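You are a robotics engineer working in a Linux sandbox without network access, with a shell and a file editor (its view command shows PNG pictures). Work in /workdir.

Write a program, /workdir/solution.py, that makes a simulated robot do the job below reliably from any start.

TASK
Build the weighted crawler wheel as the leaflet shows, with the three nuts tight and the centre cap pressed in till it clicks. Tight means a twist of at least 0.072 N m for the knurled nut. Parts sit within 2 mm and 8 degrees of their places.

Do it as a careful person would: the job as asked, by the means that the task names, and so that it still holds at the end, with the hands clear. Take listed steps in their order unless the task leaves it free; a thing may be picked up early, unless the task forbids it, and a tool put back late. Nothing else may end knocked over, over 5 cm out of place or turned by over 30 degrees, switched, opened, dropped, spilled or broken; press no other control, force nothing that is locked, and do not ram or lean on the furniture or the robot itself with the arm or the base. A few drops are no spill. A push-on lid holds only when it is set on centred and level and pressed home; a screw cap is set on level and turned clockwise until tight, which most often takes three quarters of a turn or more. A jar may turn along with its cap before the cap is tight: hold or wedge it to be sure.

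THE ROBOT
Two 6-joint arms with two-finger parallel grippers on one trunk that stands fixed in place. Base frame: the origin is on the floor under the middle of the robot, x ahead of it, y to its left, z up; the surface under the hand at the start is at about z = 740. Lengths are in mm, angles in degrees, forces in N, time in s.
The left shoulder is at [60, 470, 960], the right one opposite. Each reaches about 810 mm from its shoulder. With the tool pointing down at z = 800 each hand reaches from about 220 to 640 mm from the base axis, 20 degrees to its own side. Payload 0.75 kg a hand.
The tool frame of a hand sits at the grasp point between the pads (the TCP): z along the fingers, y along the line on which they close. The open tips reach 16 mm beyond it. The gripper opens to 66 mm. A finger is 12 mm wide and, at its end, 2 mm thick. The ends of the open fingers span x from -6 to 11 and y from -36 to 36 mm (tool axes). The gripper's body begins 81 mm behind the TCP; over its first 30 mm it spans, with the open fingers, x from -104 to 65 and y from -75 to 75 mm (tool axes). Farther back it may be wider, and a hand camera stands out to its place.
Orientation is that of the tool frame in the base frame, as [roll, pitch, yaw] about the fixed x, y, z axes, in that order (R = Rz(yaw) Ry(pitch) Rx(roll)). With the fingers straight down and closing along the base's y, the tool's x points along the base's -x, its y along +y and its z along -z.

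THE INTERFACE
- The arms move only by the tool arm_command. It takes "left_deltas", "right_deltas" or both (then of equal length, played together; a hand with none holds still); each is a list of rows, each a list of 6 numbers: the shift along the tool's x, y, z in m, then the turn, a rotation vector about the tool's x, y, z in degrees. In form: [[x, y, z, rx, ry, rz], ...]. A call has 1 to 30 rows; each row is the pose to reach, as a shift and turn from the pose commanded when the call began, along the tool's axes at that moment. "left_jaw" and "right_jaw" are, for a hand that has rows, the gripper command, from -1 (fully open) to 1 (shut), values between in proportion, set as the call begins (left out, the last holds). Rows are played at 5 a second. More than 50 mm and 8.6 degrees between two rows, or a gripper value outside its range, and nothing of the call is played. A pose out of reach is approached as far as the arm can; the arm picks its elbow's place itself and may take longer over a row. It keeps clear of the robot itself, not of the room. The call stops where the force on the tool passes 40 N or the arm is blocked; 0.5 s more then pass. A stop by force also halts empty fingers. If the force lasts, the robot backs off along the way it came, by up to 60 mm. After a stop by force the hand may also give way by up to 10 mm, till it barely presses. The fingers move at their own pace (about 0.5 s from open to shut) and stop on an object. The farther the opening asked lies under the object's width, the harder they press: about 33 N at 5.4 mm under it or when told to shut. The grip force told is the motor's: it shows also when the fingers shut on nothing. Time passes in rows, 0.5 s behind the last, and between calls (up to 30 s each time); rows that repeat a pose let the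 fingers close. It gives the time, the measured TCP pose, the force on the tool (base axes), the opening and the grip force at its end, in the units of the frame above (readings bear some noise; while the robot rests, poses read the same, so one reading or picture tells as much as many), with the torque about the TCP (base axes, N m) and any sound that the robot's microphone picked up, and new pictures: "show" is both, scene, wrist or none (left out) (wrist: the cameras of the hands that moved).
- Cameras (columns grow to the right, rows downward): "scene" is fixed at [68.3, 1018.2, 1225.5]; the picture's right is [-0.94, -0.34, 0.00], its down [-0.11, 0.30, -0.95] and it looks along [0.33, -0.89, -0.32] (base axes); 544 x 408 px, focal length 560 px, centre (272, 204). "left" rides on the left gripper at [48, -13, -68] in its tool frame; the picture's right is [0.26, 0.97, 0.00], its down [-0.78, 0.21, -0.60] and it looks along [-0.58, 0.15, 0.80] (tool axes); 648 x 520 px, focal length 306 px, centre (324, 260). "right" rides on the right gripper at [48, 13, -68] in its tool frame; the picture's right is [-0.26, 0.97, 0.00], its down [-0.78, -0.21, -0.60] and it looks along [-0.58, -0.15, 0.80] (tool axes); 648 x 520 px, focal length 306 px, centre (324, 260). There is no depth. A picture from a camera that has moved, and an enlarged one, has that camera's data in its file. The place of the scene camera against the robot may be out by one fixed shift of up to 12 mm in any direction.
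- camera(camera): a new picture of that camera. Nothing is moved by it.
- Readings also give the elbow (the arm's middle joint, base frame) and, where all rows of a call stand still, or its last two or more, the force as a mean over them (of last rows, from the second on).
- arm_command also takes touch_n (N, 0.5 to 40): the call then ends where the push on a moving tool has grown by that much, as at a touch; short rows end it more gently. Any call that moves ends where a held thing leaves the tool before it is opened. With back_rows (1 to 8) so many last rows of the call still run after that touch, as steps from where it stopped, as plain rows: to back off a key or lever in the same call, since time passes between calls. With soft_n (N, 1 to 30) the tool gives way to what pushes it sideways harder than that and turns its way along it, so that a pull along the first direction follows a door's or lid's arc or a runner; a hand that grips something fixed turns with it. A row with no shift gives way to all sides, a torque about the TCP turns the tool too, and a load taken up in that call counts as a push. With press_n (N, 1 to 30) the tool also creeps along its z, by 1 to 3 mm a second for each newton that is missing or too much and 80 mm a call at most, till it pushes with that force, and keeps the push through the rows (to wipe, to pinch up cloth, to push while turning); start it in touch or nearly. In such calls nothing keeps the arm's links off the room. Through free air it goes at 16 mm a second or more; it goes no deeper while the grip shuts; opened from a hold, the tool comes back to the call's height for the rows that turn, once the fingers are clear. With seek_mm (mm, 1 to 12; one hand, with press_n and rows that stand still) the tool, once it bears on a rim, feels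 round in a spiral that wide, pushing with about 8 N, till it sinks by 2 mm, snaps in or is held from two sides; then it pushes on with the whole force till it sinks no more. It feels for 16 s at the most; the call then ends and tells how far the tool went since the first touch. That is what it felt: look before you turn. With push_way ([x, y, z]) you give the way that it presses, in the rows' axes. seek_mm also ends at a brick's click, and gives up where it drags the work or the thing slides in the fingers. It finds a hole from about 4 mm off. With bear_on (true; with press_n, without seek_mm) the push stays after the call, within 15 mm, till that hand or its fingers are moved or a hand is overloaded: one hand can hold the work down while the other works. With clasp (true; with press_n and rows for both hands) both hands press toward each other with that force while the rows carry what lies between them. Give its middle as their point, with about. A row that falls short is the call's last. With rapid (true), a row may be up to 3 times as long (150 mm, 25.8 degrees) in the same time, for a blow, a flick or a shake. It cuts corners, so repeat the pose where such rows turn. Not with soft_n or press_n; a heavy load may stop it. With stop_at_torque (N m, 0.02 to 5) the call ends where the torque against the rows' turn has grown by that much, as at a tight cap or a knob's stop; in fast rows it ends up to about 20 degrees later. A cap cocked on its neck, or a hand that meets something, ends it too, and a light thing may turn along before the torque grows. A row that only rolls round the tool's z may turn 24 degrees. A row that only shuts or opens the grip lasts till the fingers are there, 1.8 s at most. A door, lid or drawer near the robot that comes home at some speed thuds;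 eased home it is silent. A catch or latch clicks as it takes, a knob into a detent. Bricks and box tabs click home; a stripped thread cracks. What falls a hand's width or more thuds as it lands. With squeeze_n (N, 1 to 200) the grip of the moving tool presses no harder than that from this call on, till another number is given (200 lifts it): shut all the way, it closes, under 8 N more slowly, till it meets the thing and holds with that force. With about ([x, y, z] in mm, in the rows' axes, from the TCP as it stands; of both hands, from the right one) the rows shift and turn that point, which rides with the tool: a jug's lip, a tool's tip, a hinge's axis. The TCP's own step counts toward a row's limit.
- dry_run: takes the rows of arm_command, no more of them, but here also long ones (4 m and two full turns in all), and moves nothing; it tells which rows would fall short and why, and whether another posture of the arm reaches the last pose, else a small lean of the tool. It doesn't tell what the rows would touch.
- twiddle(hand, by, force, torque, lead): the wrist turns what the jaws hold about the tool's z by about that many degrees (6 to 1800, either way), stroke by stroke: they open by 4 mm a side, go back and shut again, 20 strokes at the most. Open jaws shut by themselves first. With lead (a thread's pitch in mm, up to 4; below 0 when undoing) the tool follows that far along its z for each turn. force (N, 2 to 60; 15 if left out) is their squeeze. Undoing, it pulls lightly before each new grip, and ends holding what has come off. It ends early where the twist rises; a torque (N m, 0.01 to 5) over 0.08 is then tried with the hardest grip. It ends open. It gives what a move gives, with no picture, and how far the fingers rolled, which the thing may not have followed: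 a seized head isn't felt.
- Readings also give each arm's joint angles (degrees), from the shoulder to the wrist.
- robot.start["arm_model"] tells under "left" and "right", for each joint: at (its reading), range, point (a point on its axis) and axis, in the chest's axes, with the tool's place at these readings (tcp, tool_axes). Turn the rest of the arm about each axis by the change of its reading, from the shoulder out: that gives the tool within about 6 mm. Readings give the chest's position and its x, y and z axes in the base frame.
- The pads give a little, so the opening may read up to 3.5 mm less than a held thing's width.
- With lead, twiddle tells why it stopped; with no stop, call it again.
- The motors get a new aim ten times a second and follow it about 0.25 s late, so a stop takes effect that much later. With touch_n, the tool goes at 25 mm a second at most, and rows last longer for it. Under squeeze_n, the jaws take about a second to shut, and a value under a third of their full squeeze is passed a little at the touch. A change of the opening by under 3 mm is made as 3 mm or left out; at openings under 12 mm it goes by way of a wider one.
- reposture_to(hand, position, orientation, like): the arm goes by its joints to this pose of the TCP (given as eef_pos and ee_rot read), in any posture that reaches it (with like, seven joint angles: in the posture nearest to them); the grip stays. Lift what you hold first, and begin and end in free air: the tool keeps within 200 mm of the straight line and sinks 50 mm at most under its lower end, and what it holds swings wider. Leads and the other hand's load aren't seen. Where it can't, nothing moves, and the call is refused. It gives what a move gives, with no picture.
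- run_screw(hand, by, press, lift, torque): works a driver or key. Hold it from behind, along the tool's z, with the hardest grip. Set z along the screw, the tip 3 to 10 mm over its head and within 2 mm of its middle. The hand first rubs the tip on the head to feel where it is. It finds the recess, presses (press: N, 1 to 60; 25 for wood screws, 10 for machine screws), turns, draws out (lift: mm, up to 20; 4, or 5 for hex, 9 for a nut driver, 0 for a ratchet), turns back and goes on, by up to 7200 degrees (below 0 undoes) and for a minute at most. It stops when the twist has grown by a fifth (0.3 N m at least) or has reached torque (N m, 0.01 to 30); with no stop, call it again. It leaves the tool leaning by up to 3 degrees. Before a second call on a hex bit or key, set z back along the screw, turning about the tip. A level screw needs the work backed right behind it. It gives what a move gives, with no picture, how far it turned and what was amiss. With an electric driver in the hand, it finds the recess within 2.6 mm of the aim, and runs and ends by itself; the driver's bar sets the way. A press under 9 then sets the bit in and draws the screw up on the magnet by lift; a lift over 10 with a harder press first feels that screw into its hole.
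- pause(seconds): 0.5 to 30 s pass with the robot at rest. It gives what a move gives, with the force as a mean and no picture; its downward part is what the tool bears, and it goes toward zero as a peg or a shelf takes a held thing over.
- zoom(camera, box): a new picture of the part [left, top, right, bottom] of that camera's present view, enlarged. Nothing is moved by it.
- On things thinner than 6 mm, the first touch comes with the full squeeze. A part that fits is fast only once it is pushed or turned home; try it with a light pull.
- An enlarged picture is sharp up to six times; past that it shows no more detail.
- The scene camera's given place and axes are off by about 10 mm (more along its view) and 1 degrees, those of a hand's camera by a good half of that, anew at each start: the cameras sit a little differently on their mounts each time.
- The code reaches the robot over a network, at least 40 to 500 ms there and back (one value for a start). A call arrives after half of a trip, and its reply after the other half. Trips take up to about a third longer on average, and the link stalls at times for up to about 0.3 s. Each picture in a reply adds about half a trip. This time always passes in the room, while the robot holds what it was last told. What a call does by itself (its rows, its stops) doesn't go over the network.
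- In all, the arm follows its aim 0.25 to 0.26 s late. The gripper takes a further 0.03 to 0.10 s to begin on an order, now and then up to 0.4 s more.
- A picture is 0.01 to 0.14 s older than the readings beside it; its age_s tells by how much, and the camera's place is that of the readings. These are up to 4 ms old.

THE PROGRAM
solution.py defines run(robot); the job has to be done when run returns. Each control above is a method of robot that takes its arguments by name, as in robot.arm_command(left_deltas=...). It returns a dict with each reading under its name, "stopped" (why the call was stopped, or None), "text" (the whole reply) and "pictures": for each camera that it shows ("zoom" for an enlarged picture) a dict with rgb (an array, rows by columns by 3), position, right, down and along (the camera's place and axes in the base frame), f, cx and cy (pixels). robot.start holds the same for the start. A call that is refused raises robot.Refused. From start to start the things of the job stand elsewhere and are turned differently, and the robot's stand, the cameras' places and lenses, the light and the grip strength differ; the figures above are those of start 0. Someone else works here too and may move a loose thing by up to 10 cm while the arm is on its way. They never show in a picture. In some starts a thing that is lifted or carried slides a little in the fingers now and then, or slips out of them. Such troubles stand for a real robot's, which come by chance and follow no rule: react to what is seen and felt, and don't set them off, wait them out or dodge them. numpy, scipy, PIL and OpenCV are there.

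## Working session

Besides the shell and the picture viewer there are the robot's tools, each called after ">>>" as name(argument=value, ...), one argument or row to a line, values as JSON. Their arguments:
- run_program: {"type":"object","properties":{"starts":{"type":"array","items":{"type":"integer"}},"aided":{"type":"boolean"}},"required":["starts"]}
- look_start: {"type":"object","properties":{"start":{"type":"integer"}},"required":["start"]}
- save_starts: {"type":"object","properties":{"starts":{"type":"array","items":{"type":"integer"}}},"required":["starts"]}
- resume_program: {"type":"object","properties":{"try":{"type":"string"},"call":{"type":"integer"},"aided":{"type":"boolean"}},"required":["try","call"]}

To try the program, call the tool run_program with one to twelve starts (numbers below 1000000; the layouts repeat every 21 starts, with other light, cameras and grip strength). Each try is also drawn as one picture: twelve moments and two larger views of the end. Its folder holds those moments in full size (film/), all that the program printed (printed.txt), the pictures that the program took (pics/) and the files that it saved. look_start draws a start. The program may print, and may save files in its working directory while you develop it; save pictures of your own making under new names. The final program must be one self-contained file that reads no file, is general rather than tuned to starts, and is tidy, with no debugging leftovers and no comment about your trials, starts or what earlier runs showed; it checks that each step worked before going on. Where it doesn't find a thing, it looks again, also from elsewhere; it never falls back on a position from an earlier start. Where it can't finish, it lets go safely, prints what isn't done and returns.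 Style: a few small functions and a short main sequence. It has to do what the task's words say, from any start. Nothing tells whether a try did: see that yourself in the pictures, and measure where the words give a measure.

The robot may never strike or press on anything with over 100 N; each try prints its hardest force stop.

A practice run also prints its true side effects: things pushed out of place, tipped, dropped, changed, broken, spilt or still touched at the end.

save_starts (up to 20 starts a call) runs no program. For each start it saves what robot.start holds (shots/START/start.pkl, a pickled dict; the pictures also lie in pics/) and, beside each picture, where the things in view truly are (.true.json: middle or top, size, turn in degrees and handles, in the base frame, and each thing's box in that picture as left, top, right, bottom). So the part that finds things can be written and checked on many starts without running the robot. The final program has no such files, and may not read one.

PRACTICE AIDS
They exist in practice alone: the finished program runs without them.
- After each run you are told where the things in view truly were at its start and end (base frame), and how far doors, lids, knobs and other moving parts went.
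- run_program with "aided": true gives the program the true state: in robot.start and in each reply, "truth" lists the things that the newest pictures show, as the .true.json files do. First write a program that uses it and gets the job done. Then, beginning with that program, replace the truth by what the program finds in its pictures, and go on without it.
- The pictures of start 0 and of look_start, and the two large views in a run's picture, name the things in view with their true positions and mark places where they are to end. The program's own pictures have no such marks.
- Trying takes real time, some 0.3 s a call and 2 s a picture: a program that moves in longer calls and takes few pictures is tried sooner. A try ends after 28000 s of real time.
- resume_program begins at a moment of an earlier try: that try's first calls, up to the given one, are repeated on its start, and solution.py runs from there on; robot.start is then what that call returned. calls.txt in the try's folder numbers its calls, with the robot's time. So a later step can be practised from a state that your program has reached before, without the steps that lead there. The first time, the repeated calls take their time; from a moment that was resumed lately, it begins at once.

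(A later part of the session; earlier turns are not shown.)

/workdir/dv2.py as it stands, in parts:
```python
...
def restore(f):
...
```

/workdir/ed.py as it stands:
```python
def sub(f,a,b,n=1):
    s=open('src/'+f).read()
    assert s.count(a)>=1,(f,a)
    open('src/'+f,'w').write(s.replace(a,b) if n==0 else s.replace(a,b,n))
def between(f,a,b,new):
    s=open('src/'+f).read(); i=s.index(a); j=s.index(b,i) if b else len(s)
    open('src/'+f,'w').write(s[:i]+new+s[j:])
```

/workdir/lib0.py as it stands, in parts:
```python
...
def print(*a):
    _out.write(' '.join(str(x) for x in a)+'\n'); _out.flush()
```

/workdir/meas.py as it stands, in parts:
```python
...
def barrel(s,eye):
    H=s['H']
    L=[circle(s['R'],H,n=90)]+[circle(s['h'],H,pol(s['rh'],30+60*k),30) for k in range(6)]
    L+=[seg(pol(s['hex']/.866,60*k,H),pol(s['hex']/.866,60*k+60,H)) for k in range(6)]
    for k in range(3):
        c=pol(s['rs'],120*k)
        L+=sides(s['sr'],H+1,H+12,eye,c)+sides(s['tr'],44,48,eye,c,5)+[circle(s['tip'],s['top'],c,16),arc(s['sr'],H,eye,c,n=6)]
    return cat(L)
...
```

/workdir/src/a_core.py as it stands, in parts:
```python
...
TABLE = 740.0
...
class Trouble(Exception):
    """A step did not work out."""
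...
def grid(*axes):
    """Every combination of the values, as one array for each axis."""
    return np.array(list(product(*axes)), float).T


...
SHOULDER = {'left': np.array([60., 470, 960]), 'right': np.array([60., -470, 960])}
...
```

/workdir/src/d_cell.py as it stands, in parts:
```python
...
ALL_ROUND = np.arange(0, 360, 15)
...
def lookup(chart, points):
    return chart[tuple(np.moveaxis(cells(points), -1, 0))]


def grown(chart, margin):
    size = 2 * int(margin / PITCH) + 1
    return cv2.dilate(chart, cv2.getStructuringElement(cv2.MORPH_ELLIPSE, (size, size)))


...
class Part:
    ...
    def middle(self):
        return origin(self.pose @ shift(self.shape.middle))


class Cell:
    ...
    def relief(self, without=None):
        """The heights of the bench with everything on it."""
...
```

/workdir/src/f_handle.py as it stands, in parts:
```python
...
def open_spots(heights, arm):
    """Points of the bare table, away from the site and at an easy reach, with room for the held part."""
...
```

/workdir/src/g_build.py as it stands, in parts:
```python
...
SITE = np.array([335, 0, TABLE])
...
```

```bash
cd /workdir && cat src/e_survey.py src/f_handle.py
```

```text
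# ---------------------------------------------------------------- finding the parts

LOOKOUTS = np.array([(x, y, TABLE) for y, way in ((-130, -1), (-410, 1), (410, -1), (130, 1))
                     for x in (270, 400, 530, 670)[::way]])


def look_at(cell, arm, point):
    """Turn the camera on a point of the bench, past the fingers and from as steeply as the arm can manage."""
    tilt, spin, distance = grid(range(-10, 50, 5), range(-60, 61, 15), (300, 340, 380))
    aims = shift(carry(arm.mount, np.outer(distance, (0, -.37, .93))))
    poses = pointing(arm.side, point, tilt, 0, spin) @ inv(aims)
    cost = abs(tilt) + abs(distance - 340) / 6 + abs(spin - 50 * np.sin(2 * cell.setbacks)) / 3
    travel(cell, arm, poses[np.argmin(cost + 100 * np.maximum(0, 5 - slack(arm.joints(poses))))], opening=66)


def tones(rgb):
    """Redness, yellowness and lightness."""
    return np.log(np.float32(rgb) + 8) @ np.array([[1, 0, 0], [-1, 1, 1], [0, -1, 0]], np.float32)


def flatten(view):
    """The picture's tones laid on the bench's map, against those of the wood, which the arm keeps; and what it covers."""
    spots = np.dstack([*(np.indices(CELLS) * PITCH + CORNER[:, None, None]), np.full(CELLS, BOARD)])
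    rays = origin(view.camera) - spots
    seen = (rays[..., 2] > .6 * norm(rays, axis=2)) & (spots[..., 0] > STAND[0] + 15)
    seen[seen] = ~view.hides(spots[seen], 3)
    flat = cv2.warpPerspective(tones(view.rgb), view.plane(spots[0, 0], PITCH)[:, (1, 0, 2)], CELLS[::-1],
                               flags=cv2.INTER_LINEAR | cv2.WARP_INVERSE_MAP)
    light = flat[seen & (flat[..., 2] > np.percentile(flat[seen, 2], 90) - .5)]
    warmth = light[:, 0] + light[:, 1]
    view.arm.wood = np.median(light[abs(warmth - np.percentile(warmth, 88)) < .1], 0)
    return flat - view.arm.wood, seen


def opened(mask, margin):
    """A mask without what is thinner than twice the margin."""
    return grown(1 - grown(np.uint8(mask == 0), margin), margin)


def closed(mask, margin):
    return 1 - opened(mask == 0, margin)


def colours(view):
    """Which squares of the bench's map show which colour in a picture; the leaflet and all behind it is paper."""
    flat, seen = flatten(view)
    red, yellow, light = np.moveaxis(flat, -1, 0)
    neutral = np.hypot(red + .1, yellow + .2) < .1
    paper = opened(seen & neutral & (light > -.6), 6)
    paper[:(BACK - CORNER[0]) // PITCH] = 0
    paper = grown(closed(np.maximum.accumulate(paper), 50), 2) > 0
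    masks = {'board': np.hypot(red + .38, yellow + .32) < .14, 'wood': (abs(red) < .12) & (abs(yellow) < .17) & ~neutral,
             'red': (red > .7) & (yellow < .1), 'blue': yellow < -.52, 'grey': neutral & (light > -.7),
             'brass': (yellow - red / 2 > .16) & (red < .36),
             'dark': (light < -.65) & (abs(red + .1) < .2) & (abs(yellow + .1) < .3)}
    masks['steel'] = masks['dark'] | neutral & (light < -.2)
    _, labels, stats, _ = cv2.connectedComponentsWithStats(closed(seen & (masks['blue'] | masks['brass'] & (light > -.4)), 4))
    leads = grown(np.uint8((stats[labels, 2:4].max(-1) * PITCH > 70) & (labels > 0)), 4)
    wood = opened(seen & (light > -.5) & (masks['board'] | masks['wood']), 8)
    bench = (footprint(np.argwhere(wood) * PITCH + CORNER) > leads) & seen & ~paper
    return {'seen': seen, 'paper': paper & seen, **{name: mask & bench for name, mask in masks.items()}}


def along_ray(view, points, z):
    """Where the camera's rays through the points meet a level."""
    eye = origin(view.camera)
    return eye + (points - eye) * (z - eye[2]) / (points[..., 2:] - eye[2])


def blobs(cell, view, masks, kind):
    """The middles of the patches that could be a part of this kind, and are no known part."""
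    known = np.zeros(CELLS, np.uint8)
    for shape, T in cell.things():
        known |= footprint(along_ray(view, carry(T, shape.skin), BOARD))
    mask = opened(closed(masks[kind.colour], 2 if kind.small else 4) > grown(known, 6), 2)
    _, labels, stats, centres = cv2.connectedComponentsWithStats(mask)
    cut = set(labels[grown(np.uint8(~masks['seen']), 2) > 0]) if kind.small else ()
    for k, (*_, width, height, area) in enumerate(stats * (1, 1, PITCH, PITCH, PITCH**2)):
        if k and k not in cut and kind.area[0] < area < kind.area[1] and max(width, height) < 4 * kind.shape.radius + 40:
            yield along_ray(view, np.r_[centres[k, ::-1] * PITCH + CORNER, BOARD], 743 + min(kind.shape.height, 24) / 2)


def chart(cell, pictures):
    """Enter the boards, the holders on them and the leaflet into the bench's map."""
    votes = {name: sum(np.int32(masks[name]) for masks in pictures) for name in pictures[0]}
    boards = np.zeros(CELLS, np.uint8)
    for outline in cv2.findContours(opened(votes['board'] > votes['wood'], 4), cv2.RETR_EXTERNAL, cv2.CHAIN_APPROX_NONE)[0]:
        if cv2.contourArea(outline) * PITCH**2 > 3000:
            cv2.fillConvexPoly(boards, np.int32(cv2.boxPoints(cv2.minAreaRect(outline)).round()), 1)
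    holders = opened((votes['wood'] > votes['board']) > grown(1 - boards, 8), 2)
    behind = np.cumsum(np.maximum.accumulate(opened(2 * votes['paper'] > votes['seen'], 8)), 0) * PITCH
    heights = [grown(boards, 2) * BOARD, holders * (BOARD + 9), TABLE + LEAFLET_SLOPE * np.minimum(behind, 200)]
    cell.ground = np.float32(np.max([cell.ground, *heights], 0))


def upright(T, shape):
    """The pose with its lean taken out, about the shape's middle."""
    return shift(origin(T @ shift(shape.middle))) @ rz(heading(T[:, 0])) @ shift(-shape.middle)


def rested(kind, T):
    """A measured pose put into the form that the grips are laid out for."""
    if kind.reversible and lean(T) > 120:
        T = kind.turned_over(T)
    if lean(T) < (18 if kind.small else 2):
        return upright(T, kind.shape)
    return T @ rz(heading(T[2, :2])) if kind.small and not kind.repeat else T


def guesses(kind, middle, usual):
    """The usual ways, or the less usual ones, in which a part may rest with its middle at a point."""
    turns = rz(np.arange(0, kind.repeat or 1, 10))
    if kind.small:
        yaw, pitch = grid(range(0, 180 if kind.reversible else 360, 15), [90] if usual else [25, 50, 70, 110, 135, 160])
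        turns = np.concatenate([turns @ ry(0 if usual else 180), rz(yaw) @ ry(pitch) @ rz(30)])
    elif not usual:
        turns = (turn(polar(14, ALL_ROUND[::3]))[:, None] @ turns).reshape(-1, 4, 4)
    return shift(middle) @ turns @ shift(-kind.shape.middle)


def span(shape):
    return 2.4 * np.hypot(shape.radius, shape.height / 2) + 12


def steely(view, T):
    """Tells whether the picture is the colour of steel where a nut at T would be."""
    inside = cv2.fillConvexPoly(np.uint8(0 * view.rgb[..., 0]), cv2.convexHull(np.int32(view.project(carry(T, NUT.skin)))), 1)
    return inside.any() and norm((np.median(tones(view.rgb[inside > 0]), 0) - view.arm.wood)[:2] - (-.06, -.16)) < .125


def observe(arm, part, reach=14, bar=.55):
    """Measure how a loose part rests; tells whether it was seen with a score over the bar."""
    view = snap(arm, part.middle, span(part.shape) + 1.5 * reach)
    T, score = locate(view, part.shape, guesses(part.kind, part.middle, True), reach, RESTING)
    first = score
    if .3 < score < .7:
        other, rival = locate(view, part.shape, guesses(part.kind, part.middle, False), reach, RESTING)
        T, score = (other, rival) if rival > max(score + .05, .7 * part.kind.small) else (T, score)
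    seen = score > bar and (part.kind is not NUTS or steely(view, T))
    dbg('   observe', part.kind.name, arm.side, first, score if seen else -score, origin(T @ shift(part.shape.middle)), origin(T @ shift(part.shape.middle)) - part.middle, lean(T), nearest_truth(part.kind, T)); show(view, [(part.shape, T)])
    if seen:
        part.pose, part.score = rested(part.kind, T), score
    return seen


def nearest_arm(cell, point):
    return min(cell.arms, key=lambda arm: norm(point - SHOULDER[arm.side]))


def search(cell, point, kinds, bar=.69):
    """Look at a point of the bench and enter the new parts of these kinds that show there; gives the colours seen."""
    arm = nearest_arm(cell, point)
    look_at(cell, arm, point)
    view = snap(arm)
    masks = colours(view)
    for kind in kinds:
        for middle in blobs(cell, view, masks, kind):
            part = Part(kind, shift(middle - kind.shape.middle))
            if observe(arm, part, 12 + kind.shape.radius / 2, bar if kind.small else .55) and not any(
                    shape is part.shape and norm(origin(T @ shift(shape.middle)) - part.middle) < 2 * shape.radius + 6
                    for shape, T in cell.things()):
                cell.loose.append(part)
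    return masks


def survey(cell):
    """Look over the whole bench for the parts and for what stands in the way."""
    chart(cell, [search(cell, point, BY_SIZE) for point in LOOKOUTS])


def find(cell, kind):
    """The most clearly seen loose part of a kind. If none is known, search, beginning where a part was last missed."""
    looks = product((.69, .6), sorted(LOOKOUTS, key=lambda point: norm(point - cell.missed)))
    while not any(part.kind is kind for part in cell.loose):
        bar, point = next(looks, (None, None))
        if not bar:
            raise Trouble(f'no {kind.name} is to be seen')
        search(cell, point, [kind], bar)
    return max((part for part in cell.loose if part.kind is kind), key=lambda part: part.score)


def learn_arms(cell):
    """Learn how each camera sits on its hand, find the barrel, and learn the joints' errors from it."""
    cell.barrel, cell.sightings, cell.places = None, [], []
    for arm in cell.arms:
        arm.error = np.zeros(12)
        arm.posture(arm.joints(stance(arm, 14, 290 + 15 * cell.setbacks)))
        arm.parked = True
        if find_mount(arm) < .6:
            raise Trouble(f'the {arm.side} camera does not see its fingers well')
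    cell.barrel, cell.loose = find(cell, BARRELS), []
    cell.barrel.pose = shift((*cell.barrel.middle[:2], TABLE))
    for arm in sorted(cell.arms, key=lambda arm: arm.parked):
        study_barrel(cell, arm, (90, 130, 170), 5)


# ---------------------------------------------------------------- picking up and putting down

def intrusion(heights, tools, opening, margin):
    """How deep the hand would dip into the things on the bench, if they were wider by the margin."""
    skin = hand_skin(opening)
    points = carry(tools, skin)
    needed = np.where(skin[:, 2] < -45, lookup(grown(heights, margin + 10), points) + 5,
                      lookup(grown(heights, margin), points))
    return (needed + .4 - points[..., 2]).max(-1, initial=0)


def gape(kind):
    """The opening at which the fingers go round a part."""
    return min(66, kind.width + (9 if kind.small else 14))


def strain(q):
    """A cost for joints near their limits or far from an easy posture."""
    return 3 * np.maximum(0, 5 - slack(q)) + .03 * abs(q[..., 5]) + .05 * abs(q[..., 3])


def choose_grip(cell, part, whim):
    """The best arm and grip for a part as it rests; `whim` stirs the choice. Gives the arm and the grip's number."""
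    kind, options = part.kind, []
    skin = carry(part.pose, part.shape.skin)
    floor = skin[:, 2].min()
    heights = cell.relief(without=part) - max(0, lookup(cell.ground, skin).min() - floor)
    heights = np.where(heights > floor + 3.5, heights, floor).astype(np.float32)
    for arm, pose in product(cell.arms, [part.pose] + [kind.turned_over(part.pose)] * (kind.reversible and kind.small)):
        tools = pose @ kind.grips
        q = arm.joints(tools)
        fit = np.flatnonzero((tools[:, 2, 2] < -.55) & (abs(tools[:, 2, 1]) < .3) & (slack(q) > 0)
                             & (slack(arm.joints(up(45) @ tools)) > 0))
        cost = (kind.costs[fit] + strain(q[fit]) + 40 * abs(tools[fit, 2, 1]) + .03 * norm(q[fit] - arm.q, axis=1)
                + 150 * intrusion(heights, tools[fit], gape(kind), 2) + 3 * intrusion(heights, tools[fit], gape(kind), 6)
                + 8 * np.sin(np.radians(q[fit, 5] + 137 * whim)) * bool(whim))
        options += [(cost[k], arm, fit[k], pose) for k in np.argsort(cost)[:1] if cost[k] < 700]
    if not options:
        part.score -= .2
        raise Trouble(f'the {kind.name} cannot be reached where it lies')
    cost, arm, number, part.pose = min(options, key=lambda option: option[0])
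    dbg('grip for', kind.name, arm.side, cost, 'direct', kind.direct[number], 'tilt', lean(part.pose @ kind.grips[number] @ ry(180)), arm.joints(part.pose @ kind.grips[number]))
    return arm, number


def hover(cell, part):
    """Bring a hand over a part and measure it from there; gives the arm and the number of the grip to use."""
    misses = 0
    arm, number = choose_grip(cell, part, cell.setbacks)
    for _ in range(5):
        travel(cell, arm, part.pose @ part.kind.grips[number], opening=max(gape(part.kind), 44))
        seen, looker = observe(arm, part), arm
        misses += not seen
        if misses > 1:
            break
        arm, number = choose_grip(cell, part, cell.setbacks + misses)
        change = inv(arm.pose) @ part.pose @ part.kind.grips[number]
        if seen and arm is looker and lean(change) < 11 and norm(rotvec(change)) < 35:
            return arm, number
    cell.lose(part)
    raise Trouble(f'the {part.kind.name} is not where it was')


def check_grip(arm):
    """Measure how the part sits in the fingers; tells whether it was seen there."""
    holds(arm)
    part = arm.load
    view = snap(arm, origin(arm.pose @ part.grip @ shift(part.shape.middle)), span(part.shape))
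    view.tool, view.camera, view.load = np.eye(4), arm.mount, None
    swung = nudge(np.outer((0, -8, 8), (0, 0, 0, 0, 1, 0)), TIP) @ part.grip
    doubt = np.array([5, .4 if part.kind.small else 3, 3, 1.5, 15, 2 if part.kind.small else 10])
    grip, score = max((refine([(view, part.shape)], T, doubt, prior=part.grip)
                       for T in [part.grip] + candidates(view, part.shape, swung, 6)), key=lambda fit: fit[1])
    dbg('   grip', score, arm.opening, origin(grip), origin(grip) - origin(part.grip), rotvec(grip @ inv(part.grip))); show(view, [(part.shape, grip)])
    if score > .35:
        part.grip = grip
    return score > .35


def gripping(arm):
    return -5 < arm.opening - arm.load.kind.width < 3


def holds(arm):
    if not gripping(arm):
        raise Trouble(f'the {arm.load.kind.name} is not in the fingers')


def pick(cell, part):
    """Take a loose part; gives the arm and whether its grip will do for fitting the part."""
    arm, number = hover(cell, part)
    tool = part.pose @ part.kind.grips[number]
    arm.line(raised(cell, arm, tool), up(14) @ tool, opening=gape(part.kind))
    descend(arm, tool)
    arm.jaws(0, rows=4)
    part.grip = inv(arm.pose) @ part.pose
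    part.grip[1, 3] -= origin(inv(arm.pose) @ tool)[1]
    arm.load = part
    dbg('   shut', arm.opening)
    holds(arm)
    arm.line(up(5) @ arm.pose, up(12) @ arm.pose, raised(cell, arm, up(13) @ arm.pose))
    holds(arm)
    return arm, part.kind.direct[number]


def let_go(cell, arm, gap):
    """Open the fingers by that much more than the part's width, and rise."""
    part, arm.load = arm.load, None
    part.pose = arm.pose @ part.grip
    arm.jaws(min(66, part.kind.width + gap), squeeze_n=200)
    dbg('   opened', arm.opening)
    arm.line(up(5) @ arm.pose, up(12) @ arm.pose, raised(cell, arm, up(30) @ arm.pose))


def grip_yaw(part):
    """The turn about the part's axis at which the fingers hold it."""
    return heading(inv(part.grip)[:, 1]) - 90


def open_spots(heights, arm):
    """Points of the bare table, away from the site and at an easy reach, with room for the held part."""
    x, y = grid(range(260, 520, 12), range(-420, 421, 12))
    spots, radius = np.c_[x, y, 0 * x + TABLE], arm.load.shape.radius
    unease = abs(norm((spots - SHOULDER[arm.side])[:, :2], axis=1) - 450)
    for margin in (25, 8):
        free = ((lookup(grown(heights, radius + margin), spots) < TABLE + 1) & (unease < 170) & (abs(y) < 420 - radius)
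                & (norm((spots - SITE)[:, :2], axis=1) > 85 + margin + radius))
        if free.any():
            return spots[free][np.argsort(unease[free])[:200]]
    raise Trouble(f'there is no room to put the {arm.load.kind.name} down')


def choose_place(cell, arm, spots=None):
    """Where to put the held part: upright if the grip allows, else lying with its foot away from the shoulder."""
    part, heights = arm.load, cell.relief(without=arm.load)
    spots = open_spots(heights, arm) if spots is None else spots
    number, yaw = grid(range(len(spots)), ALL_ROUND)
    spots = spots[number.astype(int)]
    outward = heading(spots - SHOULDER[arm.side])
    lying = up(part.kind.width / 2) @ ry(-90) @ shift(-part.shape.middle)
    for rest, yaw_cost in ((np.eye(4), 0), (lying, .3))[:1 + part.kind.small]:
        poses = shift(spots) @ rz(outward + yaw) @ rest @ rz(-grip_yaw(part))
        tools = poses @ inv(part.grip)
        q = arm.joints(tools)
        fit = np.flatnonzero((slack(q) > 1) & (slack(arm.joints(up(60) @ tools)) > 0))
        cost = strain(q[fit]) + .1 * norm(q[fit] - arm.q, axis=1) + yaw_cost * abs((yaw[fit] + 180) % 360 - 180)
        if part.kind is BARRELS:  # a stud that points away from the robot would leave no good hold for its nut
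            cost += 2 * np.maximum(15, abs(heading(poses[fit, :, 0]) % 120 - 60))
        fit = fit[np.argsort(cost)[:600]]
        fit = fit[intrusion(heights, up(1.5) @ tools[fit], gape(part.kind), 6) == 0]
        if len(fit):
            return poses[fit[0]]
    raise Trouble(f'there is no room to put the {part.kind.name} down')


def put_down(cell, arm, spots=None):
    part, pose = arm.load, choose_place(cell, arm, spots)
    dbg('put', origin(pose), lean(pose), arm.joints(pose @ inv(part.grip)))
    travel(cell, arm, pose @ inv(part.grip))
    check_grip(arm)
    arm.line(*up(np.array([14, 8, 4, 2, 0, -2])) @ pose @ inv(part.grip))
    dbg('   down', origin(arm.pose @ part.grip) - origin(pose))
    let_go(cell, arm, 7)
    part.pose = rested(part.kind, part.pose)


def fetch(cell, kind):
    """Get a part into a hand in a grip that will do for fitting it, by way of the table if need be."""
    part = find(cell, kind)
    for _ in range(4):
        arm, direct = pick(cell, part)
        if direct:
            return arm
        put_down(cell, arm)
    raise Trouble(f'the {kind.name} could not be got into a good grip')


def free_hand(cell, arm):
    """Put down what a hand still holds, or look below it for what it has lost."""
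    if gripping(arm):
        return put_down(cell, arm)
    part, arm.load = arm.load, None
    below = origin(arm.pose @ part.grip @ shift(part.shape.middle))
    below[2] = lookup(cell.relief(without=part), below) + min(part.shape.radius, part.shape.height / 2)
    part.pose = shift(below - part.shape.middle)
    rise(cell, arm)
    arm.line(up(40) @ arm.pose, opening=66)
    if part is not cell.barrel and not observe(arm, part, 35):
        cell.lose(part)
```

```bash
cd /workdir && cat src/g_build.py src/h_nuts.py src/i_main.py src/dev.py src/devdraw.py; cat q11.py; cat ed.py
```

```text
# ---------------------------------------------------------------- building the wheel

SITE = np.array([335, 0, TABLE])
GAP = 4.5  # how much wider than a part the fingers open among the studs


def bring_barrel(cell):
    """Carry the barrel to where both hands reach it pointing straight down."""
    for part in cell.loose:
        if norm((part.middle - SITE)[:2]) < part.shape.radius + 75:
            put_down(cell, pick(cell, part)[0])
    arm, _ = pick(cell, cell.barrel)
    put_down(cell, arm, SITE[None])
    for arm in (arm, cell.arms[arm is cell.arms[0]]):
        study_barrel(cell, arm, (70, 100, 140), 4)


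def vantage(cell, arm, T):
    """A pose beside T from which the camera sees much of the wheel past the fingers and their load."""
    points = carry(cell.barrel.pose, cell.guide().edges(np.array([0, 1, 150]))[:, :3])

    def worth(step):
        q = arm.joints(T @ shift(step))
        return min(.8, 1 - View(arm, q).hides(points).mean()) - norm(step) / 400 - (slack(q) < 0)

    return T @ shift(max(block(range(-60, 31, 10), range(-90, 91, 15), [0]), key=worth))


def sight_wheel(cell, arm, reach):
    """Measure the wheel's place, which may be off by `reach`; gives the picture if the wheel was seen."""
    guide, turns = cell.guide(), np.array([0, -5, 5] if reach < 10 else range(-56, 60, 7))
    view = snap(arm, origin(cell.barrel.pose @ up(guide.height - 15)), 74 + 2 * reach)
    prior = shift((*origin(cell.barrel.pose)[:2], TABLE)) @ rz(heading(cell.barrel.pose[:, 0]))
    T, score = locate(view, guide, prior @ rz(turns), reach, UPRIGHT)
    dbg('   wheel', reach, score, origin(T), lean(T), origin(T) - origin(cell.barrel.pose), rotvec(T @ inv(cell.barrel.pose))); show(view, [(guide, T)])
    if score > .5:
        cell.barrel.pose = T
        return view
    return None


def check_wheel(cell, arm):
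    """Measure the wheel's place from close by, with a wider search if it has been moved; gives the picture."""
    view = sight_wheel(cell, arm, 8) or sight_wheel(cell, arm, 45) and sight_wheel(cell, arm, 8)
    if not view:
        raise Trouble('the wheel is not where it was')
    return view


def find_wheel(cell):
    """Look for the wheel from high above."""
    arm = nearest_arm(cell, cell.barrel.middle)
    look_at(cell, arm, cell.barrel.middle)
    if not (sight_wheel(cell, arm, 30) or sight_wheel(cell, arm, 120)):
        raise Trouble('the wheel is not to be seen')


def choose_seat(cell, arm, place):
    """The held part's pose in the barrel's frame, at no height, with the turn that suits the arm best
    and keeps the opening fingers off the studs and nuts."""
    part, kind = arm.load, arm.load.kind
    seats = shift(place) @ rz(np.arange(0, 360, kind.repeat or 15) - (0 if kind.repeat else grip_yaw(part)))
    q = arm.joints(tool_at(cell, arm, seats, kind.entry))
    if slack(q).max() < -1:
        raise Trouble('the wheel is out of reach')
    tall = (6.5, RING_TOP + 11) if kind is CAPS else (2, STUD_TIP)
    tops = np.vstack([arc(*tall, stud)[:, :3] for stud in STUDS])
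    room = off_fingers(carry(part.grip @ inv(seats @ up(kind.entry - (kind.depth or 6))), tops), kind.width + GAP)
    cost = abs(q[:, 5] + 150) if kind is NUTS else strain(q) - 10 * np.minimum(room, 4)
    dbg('   seat', room[np.argmin(cost + 1000 * (slack(q) < -1))], room.max())
    return seats[np.argmin(cost + 1000 * (slack(q) < -1))]


def line_up(cell, arm, place):
    """Measure the held part against the wheel from above its place; gives its seat."""
    seat = choose_seat(cell, arm, place)
    travel(cell, arm, vantage(cell, arm, raised(cell, arm, tool_at(cell, arm, seat, STUD_TIP))))
    if not check_grip(arm):
        raise Trouble(f'the {arm.load.kind.name} does not sit well in the fingers')
    check_wheel(cell, arm)
    return seat


def tool_at(cell, arm, seat, height):
    return cell.barrel.pose @ seat @ up(height) @ inv(arm.load.grip)


def offset(cell, arm, seat):
    """Where the held part's foot is, seen from its seat."""
    return origin(inv(cell.barrel.pose @ seat) @ arm.pose @ arm.load.grip)


def peck(cell, arm, seat):
    """Lower the held part gently at its place until it goes in; tells whether it did."""
    kind = arm.load.kind
    arm.line(*tool_at(cell, arm, seat, np.array([STUD_TIP + 12, kind.entry + 9, kind.entry + 4])))
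    lead = -.3 * offset(cell, arm, seat) * (1, 1, 0)
    dbg('   over', offset(cell, arm, seat))
    for attempt in range(6):
        heights = kind.entry + np.array([4] * 2 * bool(attempt) + [3, 2, .5, -1, -3, -4.5])
        arm.line(*tool_at(cell, arm, seat @ shift(lead + polar(.6 * (attempt > 1), 137 * attempt)), heights))
        off = offset(cell, arm, seat)
        dbg('   peck', off, arm.robot.last[arm.side + '_ft_force'])
        if off[2] < kind.entry - 2.3 if kind is not NUTS else norm(off[:2]) < 1.3:
            return True
        lead -= .35 * np.clip(off, -2, 2) * (1, 1, 0)
    return False


def insert(cell, arm, place):
    """Line the held part up with its place and lower it in; gives its seat."""
    kind = arm.load.kind
    for _ in range(3):
        seat = line_up(cell, arm, place)
        if peck(cell, arm, seat):
            if kind.depth:
                arm.line(up(kind.entry - kind.depth - offset(cell, arm, seat)[2]) @ arm.pose, speed=3)
                dbg('   deep', offset(cell, arm, seat))
            holds(arm)
            return seat
    raise Trouble(f'the {kind.name} does not go into its place')


def sits(cell, arm, kind, rest):
    """Tells whether a fitted part shows at its rest, from where the hand is or from one of two other places."""
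    edges, top = cell.guide(Shape([crown(kind.shape, rest)])), rest @ up(kind.shape.height)
    for T in [arm.pose] + viewpoints(cell, arm, origin(cell.barrel.pose @ top), (60,), 2):
        travel(cell, arm, T, opening=66)
        view = check_wheel(cell, arm)
        pose, score = refine([(view, edges)], cell.barrel.pose, np.array([2., 2, 2, 1, 1, 1]))
        seen, due = origin(inv(view.camera) @ np.array([pose, cell.barrel.pose]) @ top)
        miss = norm(seen * due[2] / seen[2] - due)
        dbg('   sits', kind.name, score, miss, cell.barrel.pose[2, 3], lean(cell.barrel.pose), nearest_truth(kind, cell.barrel.pose @ rest)); show(view, [(edges, pose)])
        if score > .45 and miss < 1.2:
            return True
    return False


# ---------------------------------------------------------------- the nuts and the cap

TWIST = .12  # N m: well over the 0.072 asked for, as the arm feels a twist only roughly
ROLLS = np.arange(-160, 151, 10)
HAND_BOXES = np.array([(-7, 12, 20, 16), (-14, 16, 29, 0), (-21, 21, 39, -20), (-25, 21, 44, -37),
                       (-32, 38, 78, -81), (38, 65, 28, -61), (-106, -32, 34, -103)])


def clearance(points):
    """How far points, in a tool's frame, keep from that hand and the space behind it."""
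    x, y, z = np.moveaxis(points[..., None, :], -1, 0)
    back, front, side, low = HAND_BOXES.T
    gaps = np.maximum(0, [np.maximum(back - x, x - front), abs(y) - side, z - low])
    return norm(gaps, axis=0).min((-1, -2))


def over_stud(cell, arm, stud, tip, roll):
    """The tool straight over a stud, with its fingertips at a height on the wheel and its last joint at `roll`."""
    return pointing(arm.side, carry(cell.barrel.pose, [stud + (0, 0, tip + TIP[2])])[0], spin=roll)


def longest_run(free):
    """The first and last roll of the longest unbroken stretch of free ones."""
    edges = np.flatnonzero(np.diff(np.r_[0, free, 0])).reshape(-1, 2)
    first, last = max(edges, key=lambda pair: pair[1] - pair[0], default=(0, 1))
    return ROLLS[first], ROLLS[last - 1]


def withdrawn(tool):
    return up(25) @ tool @ up(-50)


def holding_poses(cell, stud):
    """Ways to lay the shut fingertips on the ring, or else on the tyre, across from a stud; and which are on the tyre."""
    aside, yaw, tilt, spin = grid((-50, -20, 0, 20, 50), range(-75, 76, 15), (56, 64, 68, 72), range(-180, 180, 15))
    on_tyre = abs(aside) > 30
    spots = carry(cell.barrel.pose, polar(24 + 15 * on_tyre, heading(-stud) + aside, np.where(on_tyre, TYRE_TOP, RING_TOP)))
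    tools = shift(spots) @ rz(heading(origin(cell.barrel.pose) - spots) + yaw) @ ry(180 - tilt) @ rz(spin) @ shift(-TIP)
    dip = spots[:, 2] - carry(tools, hand_skin(0)[:-len(BODY_SKIN)])[..., 2].min(1)
    tools = up(dip) @ tools
    tall = cell.relief() * (cell.relief() > cell.barrel.pose[2, 3] + RING_TOP + 3)
    fit = ((dip < 5) & (intrusion(cell.relief(without=cell.barrel), up(-8) @ tools, 0, 4) == 0)
           & (intrusion(tall, up(-1) @ tools, 0, 2) == 0))
    return tools[fit], on_tyre[fit]


def plan_hold(cell, stud):
    """Which hand holds the wheel and at what pose, which hand turns the nut and between what rolls."""
    tools, on_tyre = holding_poses(cell, stud)
    plans = []
    for holder, turner in (cell.arms, cell.arms[::-1]):
        q = holder.joints(tools)
        fit = (slack(q) > 0) & (slack(holder.joints(withdrawn(tools))) > 0)
        turning = inv(over_stud(cell, turner, stud, RING_TOP, ROLLS))
        for tool, cost in zip(tools[fit], 4 * strain(q[fit]) + 230 * on_tyre[fit]):
            room = clearance(carry(turning @ tool, hand_skin(0)))
            first, last = longest_run(room > 12)
            if last - first > 80:
                plans.append((last - first + 3 * min(room.min(), 30) - cost, holder, tool, turner, first, last))
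    if not plans:
        raise Trouble('no hand can hold the wheel')
    score, *plan = max(plans, key=lambda plan: plan[0])
    dbg('hold', heading(origin(cell.barrel.pose) - carry(cell.barrel.pose, [stud])[0]), len(plans), score, plan[0].side, *plan[3:], plan[0].joints(plan[1]), lean(plan[1] @ ry(180)), heading(-plan[1][:, 2]), 'r', norm(origin(inv(cell.barrel.pose) @ plan[1] @ shift(TIP))[:2]))
    return plan


def press_down(arm):
    """Press on what lies under the fingertips until the arm reads about 15 N."""
    for force in (5, 9, 12, 15):
        reading = arm.bear(force)[arm.side + '_ft_force'][2]
        dbg('   press', force, reading, origin(arm.pose @ shift(TIP)))
        if reading > 14:
            return


def run_down(arm, holder, tool, first, last):
    """Turn the nut under the tool, stroke by stroke; tells whether it twice in a row resisted with the full twist.

    The hand bears down a little as it turns, or the nut would lift the wheel off the bench."""
    descend(arm, tool)
    for _ in range(2 + 2600 // (last - first)):
        arm.bear(3, wait=4, opening=0)
        stopped = arm.roll(last, 12, stop_at_torque=TWIST)
        dbg('   stroke', arm.q[5], arm.opening, origin(arm.pose) - origin(tool), stopped[:60], origin(holder.pose @ shift(TIP)))
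        drift = (origin(arm.pose) - origin(tool)) * (1, 1, 0)
        if not -5 < arm.opening - NUTS.width < 3 or norm(drift) > 6:
            return False
        if stopped:
            press_down(holder)
            arm.bear(3)
            stopped = arm.roll(arm.aim[5] + 22, 2, stop_at_torque=TWIST)
            dbg('   confirm', arm.q[5], arm.opening, origin(arm.pose) - origin(tool), stopped[:60])
            return 'torque' in stopped and -5 < arm.opening - NUTS.width < 3
        arm.line(shift(drift) @ tool @ rz(last - first), opening=24)
        dbg('   lifted', origin(arm.pose) - origin(tool))
        arm.roll(first)
    return False


def tighten(cell, stud):
    """Run a nut down till it is tight, while the other hand keeps the wheel from turning along."""
    holder, hold, arm, first, last = plan_hold(cell, stud)
    travel(cell, holder, withdrawn(hold), opening=0)
    holder.line(*up(np.array([25, 10, 5, 2, 0, -2])) @ hold)
    arm.parked = False
    above = raised(cell, arm, over_stud(cell, arm, stud, STUD_TIP + 20, first))
    aside = shift(polar(120, heading(SHOULDER[arm.side] - origin(above)))) @ above
    try:
        press_down(holder)
        swing(cell, arm, aside, opening=24)
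        arm.line(above)
        check_wheel(cell, arm)
        tight = run_down(arm, holder, over_stud(cell, arm, stud, RING_TOP + 5, first), first, last)
    finally:
        arm.jaws(24, squeeze_n=200)
        arm.line(up(10) @ arm.pose, up(above[2, 3] - arm.pose[2, 3]) @ arm.pose)
        arm.line(shift(origin(aside) - origin(above)) @ arm.pose)
        holder.line(up(12) @ holder.pose, withdrawn(hold))
    travel(cell, arm, above, opening=66)
    cell.fitted[-1] = NUTS, shift(stud) @ up(RING_TOP)
    seen = sits(cell, arm, *cell.fitted[-1])
    dbg('   tight', tight, seen)
    if not tight:
        raise Trouble('a nut is not tight yet')


def start_thread(arm):
    """Give the held nut its first third of a turn, gently."""
    arm.jaws(0, squeeze_n=10)
    arm.roll(arm.aim[5] + 120)


def click_home(arm):
    """Press the held cap in, harder each time, till it clicks."""
    for force in (6, 10, 14, 18, 23):
        reply = arm.bear(force)
        dbg('   click', force, reply[arm.side + '_ft_force'], origin(arm.pose @ arm.load.grip))
        if 'heard' in reply['text']:
            break
    arm.line(arm.pose)


# ---------------------------------------------------------------- the job

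def fit_part(cell, kind, place):
    """Fetch a part, put it into its place on the wheel and see that it sits there."""
    if norm((cell.barrel.middle - SITE)[:2]) > 40 and len(cell.fitted) < 8:
        bring_barrel(cell)
    arm = fetch(cell, kind)
    part, rest = arm.load, insert(cell, arm, place) @ up(kind.rest)
    if kind is NUTS:
        start_thread(arm)
    if kind is CAPS:
        click_home(arm)
    let_go(cell, arm, GAP)
    cell.loose.remove(part)
    cell.fitted.append((kind, rest))
    dbg('   SITS', kind.name, sits(cell, arm, kind, rest))


def recover(cell):
    """After a setback, empty the hands and make sure of the wheel's place."""
    for arm in cell.arms:
        if arm.load:
            free_hand(cell, arm)
    if len({s[0] for s in cell.sightings}) == 2:
        find_wheel(cell)


def attempt(cell, step, *arguments):
    """Do a step, with up to five more tries."""
    for tries in range(6):
        try:
            if tries:
                recover(cell)
            return step(cell, *arguments)
        except Trouble as trouble:
            dbg('!!!! TROUBLE', trouble, traceback.format_exc())
            cell.setbacks += 1
            if tries == 5:
                raise


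def plan():
    """The steps in the leaflet's order, each as its name, its function and the function's arguments."""
    steps = [('learn the arms', learn_arms), ('find the parts', survey), ('set the barrel up', bring_barrel)]
    for kind in HUBS, SLUGS, FACES, TYRES, RINGS, NUTS, CAPS:
        for place in kind.places:
            steps.append((f'fit a {kind.name}', fit_part, kind, place))
            if kind is NUTS:
                steps.append(('tighten a nut', tighten, place))
    return steps


def run(robot):
    robot = Log(robot)
    cell, steps = restore(robot, STATE) if STATE else Cell(robot), plan()
    steps = steps[getattr(cell, 'done', 0):]
    try:
        while steps:
            attempt(cell, *steps[0][1:])
            cell.done = getattr(cell, 'done', 0) + 1; checkpoint(cell, 's%d' % cell.done)
            if cell.done >= STOP: break
            steps.pop(0)
        print('The wheel is built.')
    except Trouble as trouble:
        print(f'Stopped, as {trouble}. Not done:', '; '.join(step[0] for step in steps))
    for arm in cell.arms:
        with suppress(Trouble):
            if arm.load:
                free_hand(cell, arm)
            park(cell, arm)

# ---- dev harness
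import pickle, time, builtins, base64, zlib, traceback
np.set_printoptions(precision=2, suppress=True, linewidth=200)
_out=open('dbg.txt','w'); _L=[None]; _shown=[0]
def dbg(*a):
    _out.write('[%d %.0fs c%.0f] '%(_L[0].n,_L[0].clock,time.process_time())+' '.join('%.2f'%x if isinstance(x,float) else str(x) for x in a)+'\n'); _out.flush()
def show(view,items):
    _shown[0]+=1
    cv2.imwrite('o_%04d_%03d.jpg'%(_L[0].n,_shown[0]),overlay(view,items),[1,88])
    d={k:v for k,v in view.__dict__.items() if k not in('arm','load','rgb')}; d.update(mount=view.arm.mount,side=view.arm.side,n=_L[0].n,items=[(SHAPES.get(id(s)),T) for s,T in items],load=view.load and (SHAPES.get(id(view.load[0])),view.load[1]))
    with open('views.pkl','ab') as f: pickle.dump(d,f)
SHAPES={id(v):k for k,v in list(globals().items()) if isinstance(v,Shape)}
KINDS={k:v for k,v in list(globals().items()) if isinstance(v,Kind)}
def things(r,name): return [t for t in r['truth'] if t['name']==name]
class Log:
    def __init__(s, robot):
        s._r=robot; s.start=robot.start; s.Refused=robot.Refused; s.n=0; s.last=robot.start; s.truth=None; s.seen={}; s.clock=0; _L[0]=s
    def __getattr__(s,name):
        f=getattr(s._r,name)
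        def g(**kw):
            r=f(**kw); s.n+=1; s.last=r; s.clock=r.get('clock',s.clock)
            if r.get('truth'):
                s.truth=r['truth']
                for t in s.truth: s.seen[t['name'],tuple(t.get('centre',[0]))]=t
            ex=[l for l in r['text'].split('\n') if not l.startswith(('clock','left_','right_','chest','pictures','left joints allow','right joints allow'))]
            if name not in('zoom','camera') and (ex or r.get('stopped')): dbg('   #',name,r.get('stopped'),ex)
            return r
        return g
def _kn(k): return [n for n,v in KINDS.items() if v is k][0]
def checkpoint(cell,label):
    _L[0].pause(seconds=.5)
    P=lambda p: None if p is None else (_kn(p.kind),p.pose,p.grip,p.score)
    st=dict(clock=_L[0].last['clock'],n=_L[0].n,label=label,ground=cell.ground,barrel=P(cell.barrel),loose=[P(p) for p in cell.loose],fitted=[(_kn(k),T) for k,T in cell.fitted],
        rest={k:v for k,v in cell.__dict__.items() if k not in('arms','ground','barrel','loose','fitted')},
        arms=[{k:(v if k!='load' else None if v is None else cell.loose.index(v) if v in cell.loose else -1) for k,v in a.__dict__.items() if k not in('robot','pair')} for a in cell.arms])
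    open('ck_%04d_%s.txt'%(_L[0].n,label),'w').write(base64.b64encode(zlib.compress(pickle.dumps(st))).decode())
    dbg('==== checkpoint',label,_L[0].last.get('clock'))
def restore(robot,text):
    S=[pickle.loads(zlib.decompress(base64.b64decode(t))) for t in text.split()]; st=min(S,key=lambda s:abs(s.get('clock',1e4)-robot.start.get('clock',1e4))); c=Cell.__new__(Cell); robot.n=st['n']
    def P(x):
        if x is None: return None
        p=Part(KINDS[x[0]],x[1]); p.grip=x[2]; p.score=x[3] if len(x)>3 else .8; return p
    c.__dict__.update(st['rest']); c.ground=st['ground']; c.barrel=P(st['barrel']); c.loose=[P(x) for x in st['loose']]; c.fitted=[(KINDS[k],T) for k,T in st['fitted']]; c.arms=[]
    for d in st['arms']:
        a=Arm.__new__(Arm); a.__dict__.update(d); a.robot=robot; a.load=None if d['load'] is None else c.barrel if d['load']<0 else c.loose[d['load']]; c.arms.append(a); a.pair=c.arms
    return c
STATE=None
STOP=99
TRUE_NAMES={'barrel':'wheel barrel','tyre':'crawler tyre'}
def nearest_truth(kind,T):
    m=origin(T@shift(kind.shape.middle)); L=[t for t in (_L[0].truth or []) if t['name']==TRUE_NAMES.get(kind.name,kind.name)]
    if not L: return 'T none'
    t=min(L,key=lambda t:norm(t['centre']-m)); return 'T %s d%.0f tilt %s yaw %s'%(t['centre'],norm(t['centre']-m),t.get('tilt'),t.get('yaw'))

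def overlay(view,items,scale=1):
    im=(255*(view.rgb/255.)**.7).astype(np.uint8)[...,::-1].copy()
    if scale!=1: im=cv2.resize(im,None,fx=scale,fy=scale,interpolation=cv2.INTER_CUBIC)
    for shape,T in items:
        for u in view.outline(shape,T)[1]: cv2.circle(im,tuple(int(x) for x in np.round(((u+.5)*scale-.5)*16)),14,(0,255,0),-1,cv2.LINE_AA,4)
    return im
def sheet(ims,cols,name,scale=1):
    ims=list(ims)+[ims[0]*0]*(-len(ims)%cols)
    im=np.vstack([np.hstack(ims[i:i+cols]) for i in range(0,len(ims),cols)])
    cv2.imwrite(name,cv2.resize(im,None,fx=scale,fy=scale,interpolation=cv2.INTER_AREA))
exec(open('dv2.py').read())
for s in (86,96):
    c=restore(f'runs/029_start{s}/ck_*_s2.txt'); c.loose=[p for p in c.loose if p.score>.74 or not p.kind.small]
    p=[p for p in c.loose if p.kind is TYRES][0]; t=time.time()
    a,n=choose_grip(c,p,0); p.grip=inv(TYRES.grips[n]); a.load=p; print(origin(choose_place(c,a)),time.time()-t); a.load=None
for s in (85,87,88,89,92,93,97,99,101,103):
    c=restore(f'runs/029_start{s}/ck_*_s2.txt'); c.loose=[p for p in c.loose if (p.score>.74 or not p.kind.small) and norm((p.middle-SITE)[:2])>p.shape.radius+75]
    p=c.barrel; a,n=choose_grip(c,p,0); p.grip=inv(BARRELS.grips[n]); a.load=p; a.q=a.joints(p.pose@BARRELS.grips[n]); T=choose_place(c,a,SITE[None]); print(s,a.side,heading(T[:,0])%120,a.q,a.joints(T@inv(p.grip)))
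def sub(f,a,b,n=1):
    s=open('src/'+f).read()
    assert s.count(a)>=1,(f,a)
    open('src/'+f,'w').write(s.replace(a,b) if n==0 else s.replace(a,b,n))
def between(f,a,b,new):
    s=open('src/'+f).read(); i=s.index(a); j=s.index(b,i) if b else len(s)
    open('src/'+f,'w').write(s[:i]+new+s[j:])
```

```bash
cd /workdir && cat dv2.py | head -40; cat > q12.py <<'E'
exec(open('dv2.py').read())
import matplotlib
E
cat > q12.py <<'E'
exec(open('dv2.py').read())
ims=[]
for s in (86,96):
    c=restore(f'runs/029_start{s}/ck_*_s2.txt'); c.loose=[p for p in c.loose if p.score>.74 or not p.kind.small]
    h=c.relief(); im=cv2.applyColorMap(np.uint8(np.clip((h-735)*5,0,255)),cv2.COLORMAP_JET)[::-1,::-1]
    ims.append(im)
    print([(p.kind.name,p.middle.round().tolist()) for p in c.loose], c.barrel.middle)
cv2.imwrite('v/a.png',np.vstack(ims))
E
python q12.py; ls runs/029_start96 | head; ls runs/029_start96/film | head -3
```

```text
for f in('a_core','b_shapes','c_vision','d_cell','e_survey','f_handle','g_build','h_nuts','devdraw'): exec(open(f'src/{f}.py').read())
import pickle,glob,time
np.set_printoptions(precision=2,suppress=True,linewidth=200)
def dbg(*a): pass
def show(*a): pass
def nearest_truth(*a): pass
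def unpack(d):
    v=View.__new__(View); v.__dict__.update(d); v.load=None; v.arm=type('A',(),dict(mount=d['mount'],side=d['side'])); return v
def load(s):
    d=pickle.load(open(glob.glob(f'runs/*_start{s}/data.pkl')[-1],'rb')); d['views']=[unpack(v) for v in d['views']]; return d
STARTS=[63,65,66,67,68,70,72,75,76,77,78,80]
NAMES={'brass slug':SLUGS,'hex hub':HUBS,'knurled nut':NUTS,'centre cap':CAPS,'spoked face':FACES,'bead ring':RINGS,'crawler tyre':TYRES,'wheel barrel':BARRELS}
import json
def shots(run):
    out=[]; f=open(f'runs/{run}/views.pkl','rb')
    while True:
        try: d=pickle.load(f)
        except EOFError: return out
        out.append(d)
def picture(run,n,name='zoom'):
    return cv2.imread(glob.glob(f'runs/{run}/pics/%03d_{name}.png'%n)[0])[...,::-1].copy()
def picture_files(run):
    calls=[int(l.split()[0]) for l in open(f'runs/{run}/calls.txt') if l.split()[-1] in('zoom','camera')]
    files=sorted((f for f in glob.glob(f'runs/{run}/pics/*.png') if '/000_' not in f),key=lambda f:int(f.split('/')[-1].split('_')[0]))
    return dict(zip(calls[-len(files):],files))
def rgb_of(f): return cv2.imread(f)[...,::-1].copy()
def view_of(d,files):
    v=unpack(d); v.rgb=rgb_of(files[d['n']]); return v
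def overview_of(d,files):
    n=max(k for k,f in files.items() if k<d['n'] and 'zoom' not in f and d['side'] in f); v=unpack(d); v.rgb=rgb_of(files[n]); j=json.load(open(files[n][:-3]+'json'))
    v.f=j['f']; v.centre=np.array([j['cx'],j['cy']])-.5; return v,n
import base64,zlib
KINDS={k:v for k,v in list(globals().items()) if isinstance(v,Kind)}
def restore(f):
    st=pickle.loads(zlib.decompress(base64.b64decode(open(glob.glob(f)[0]).read()))); c=Cell.__new__(Cell)
    def P(x):
        if x is None: return None
        p=Part(KINDS[x[0]],x[1]); p.grip=x[2]; p.score=x[3]; return p
    c.__dict__.update(st['rest']); c.ground=st['ground']; c.barrel=P(st['barrel']); c.loose=[P(x) for x in st['loose']]; c.fitted=[(KINDS[k],T) for k,T in st['fitted']]; c.arms=[]
    for d in st['arms']:
[('hex hub', [542.0, 49.0, 752.0]), ('bead ring', [460.0, -196.0, 756.0]), ('brass slug', [391.0, 40.0, 754.0]), ('brass slug', [415.0, 111.0, 759.0]), ('knurled nut', [393.0, -29.0, 744.0]), ('knurled nut', [461.0, -97.0, 756.0]), ('knurled nut', [475.0, 32.0, 745.0]), ('tyre', [351.0, -115.0, 756.0]), ('centre cap', [555.0, -393.0, 748.0]), ('brass slug', [667.0, 286.0, 753.0]), ('brass slug', [498.0, 227.0, 758.0]), ('brass slug', [543.0, 271.0, 758.0]), ('spoked face', [397.0, 375.0, 743.0]), ('brass slug', [323.0, 250.0, 752.0])] [546.32 -15.62 765.5 ]
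[('brass slug', [584.0, 64.0, 755.0]), ('bead ring', [463.0, -181.0, 758.0]), ('knurled nut', [512.0, -312.0, 754.0]), ('knurled nut', [558.0, -137.0, 752.0]), ('tyre', [394.0, 5.0, 753.0]), ('centre cap', [379.0, -288.0, 749.0]), ('brass slug', [316.0, 197.0, 749.0]), ('knurled nut', [428.0, -413.0, 745.0]), ('spoked face', [608.0, 324.0, 751.0]), ('brass slug', [688.0, 284.0, 750.0]), ('hex hub', [510.0, 312.0, 758.0]), ('brass slug', [491.0, 236.0, 759.0]), ('brass slug', [404.0, 284.0, 759.0]), ('brass slug', [293.0, 285.0, 753.0])] [533.34 -18.77 765.5 ]
calls.txt
ck_0043_s1.txt
ck_0102_s2.txt
dbg.txt
film
film.png
o_0017_001.jpg
o_0018_002.jpg
o_0019_003.jpg
o_0047_004.jpg
00_0s.png
01_12s.png
02_27s.png
```

View /workdir/v/a.png

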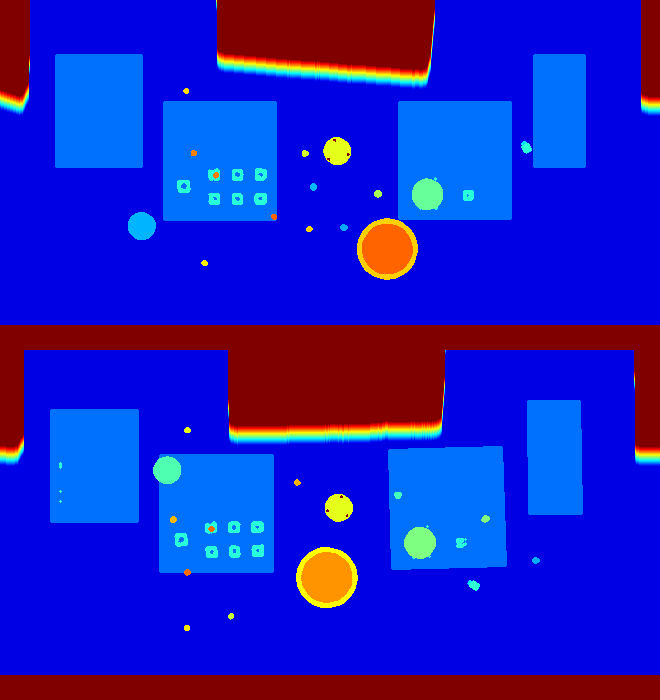

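```bash
cd /workdir && python - <<'E'
exec(open('ed.py').read())
between('f_handle.py','def open_spots','def choose_place','')
sub('f_handle.py','def choose_grip','''def open_spots(heights, arm, radius):
    """Points of the bare table, away from the site and at an easy reach, with room for a part."""
    x, y = grid(range(260, 520, 12), range(-468, 469, 12))
    spots = np.c_[x, y, 0 * x + TABLE]
    unease = abs(norm((spots - SHOULDER[arm.side])[:, :2], axis=1) - 450)
    for margin in (25, 8):
        free = ((lookup(grown(heights, radius + margin), spots) < TABLE + 1) & (unease < 140) & (abs(y) < 490 - radius)
                & (norm((spots - SITE)[:, :2], axis=1) > 85 + margin + radius))
        if free.any():
            break
    return spots[free][np.argsort(unease[free])[:200]]


def choose_grip''')
sub('f_handle.py','''    heights = cell.relief(without=part) - max(0, lookup(cell.ground, skin).min() - floor)
''','''    heights = cell.relief(without=part)
    cramped = {arm: len(open_spots(heights, arm, part.shape.radius)) < 5 for arm in cell.arms}
    heights = heights - max(0, lookup(cell.ground, skin).min() - floor)
''')
sub('f_handle.py','''+ 8 * np.sin(np.radians(q[fit, 5] + 137 * whim)) * bool(whim))''','''+ 8 * np.sin(np.radians(q[fit, 5] + 137 * whim)) * bool(whim) + 50 * cramped[arm])''')
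sub('f_handle.py','''    spots = open_spots(heights, arm) if spots is None else spots
    number, yaw = grid(range(len(spots)), ALL_ROUND)
''','''    spots = open_spots(heights, arm, part.shape.radius) if spots is None else spots
    if not len(spots):
        raise Trouble(f'there is no room to put the {part.kind.name} down')
    number, yaw = grid(range(len(spots)), ALL_ROUND)
''')
E
time python q11.py
```

```text
[ 320. -300.  740.] 0.3352925777435303
[ 308. -228.  740.] 0.27941131591796875
85 right 44.66782490370005 [42.09 58.62 53.03 -1.03 49.1  -3.33] [ 55.32  45.06  80.47  19.72  44.34 -64.19]
87 left 45.33217509629992 [-44.39  61.01  55.76  -6.47  23.63  17.52] [-47.34  54.15  70.08 -41.04  63.83 114.88]
88 left 75.3321750962999 [-46.13  61.34  50.26   4.07  38.68  -6.33] [-54.79  41.09  92.45 -36.73  27.77  64.27]
89 right 44.66782490370005 [44.19 60.8  48.31  0.18 50.22  0.62] [ 54.31  44.69  80.88  21.31  42.88 -61.23]
92 right 74.66782490370008 [41.66 59.45 51.39  0.24 47.3  -1.19] [ 65.86  45.34  80.   -22.51  42.04  64.99]
93 right 44.66782490370008 [39.7  57.64 53.44  3.59 52.87 -4.68] [ 56.7   44.54  79.75  13.61  42.42 -38.98]
97 right 44.66782490370003 [39.03 61.45 46.36  6.31 53.84  1.78] [ 55.35  41.3   87.12  16.16  34.38 -20.94]
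99 right 44.66782490370003 [42.75 60.56 49.05 -3.26 52.81  5.75] [ 57.52  42.    86.74   9.34  34.89 -24.55]
101 left 45.33217509629992 [-43.76  60.99  55.72   3.23  25.67   7.91] [-47.3   53.97  70.44 -39.51  66.04 116.84]
103 left 75.33217509629998 [-45.15  61.23  50.82  -4.63  38.35   9.8 ] [-50.5   47.22  79.6  -35.93  48.95  91.32]
real	0m2.162s
user	0m2.190s
sys	0m0.150s
```

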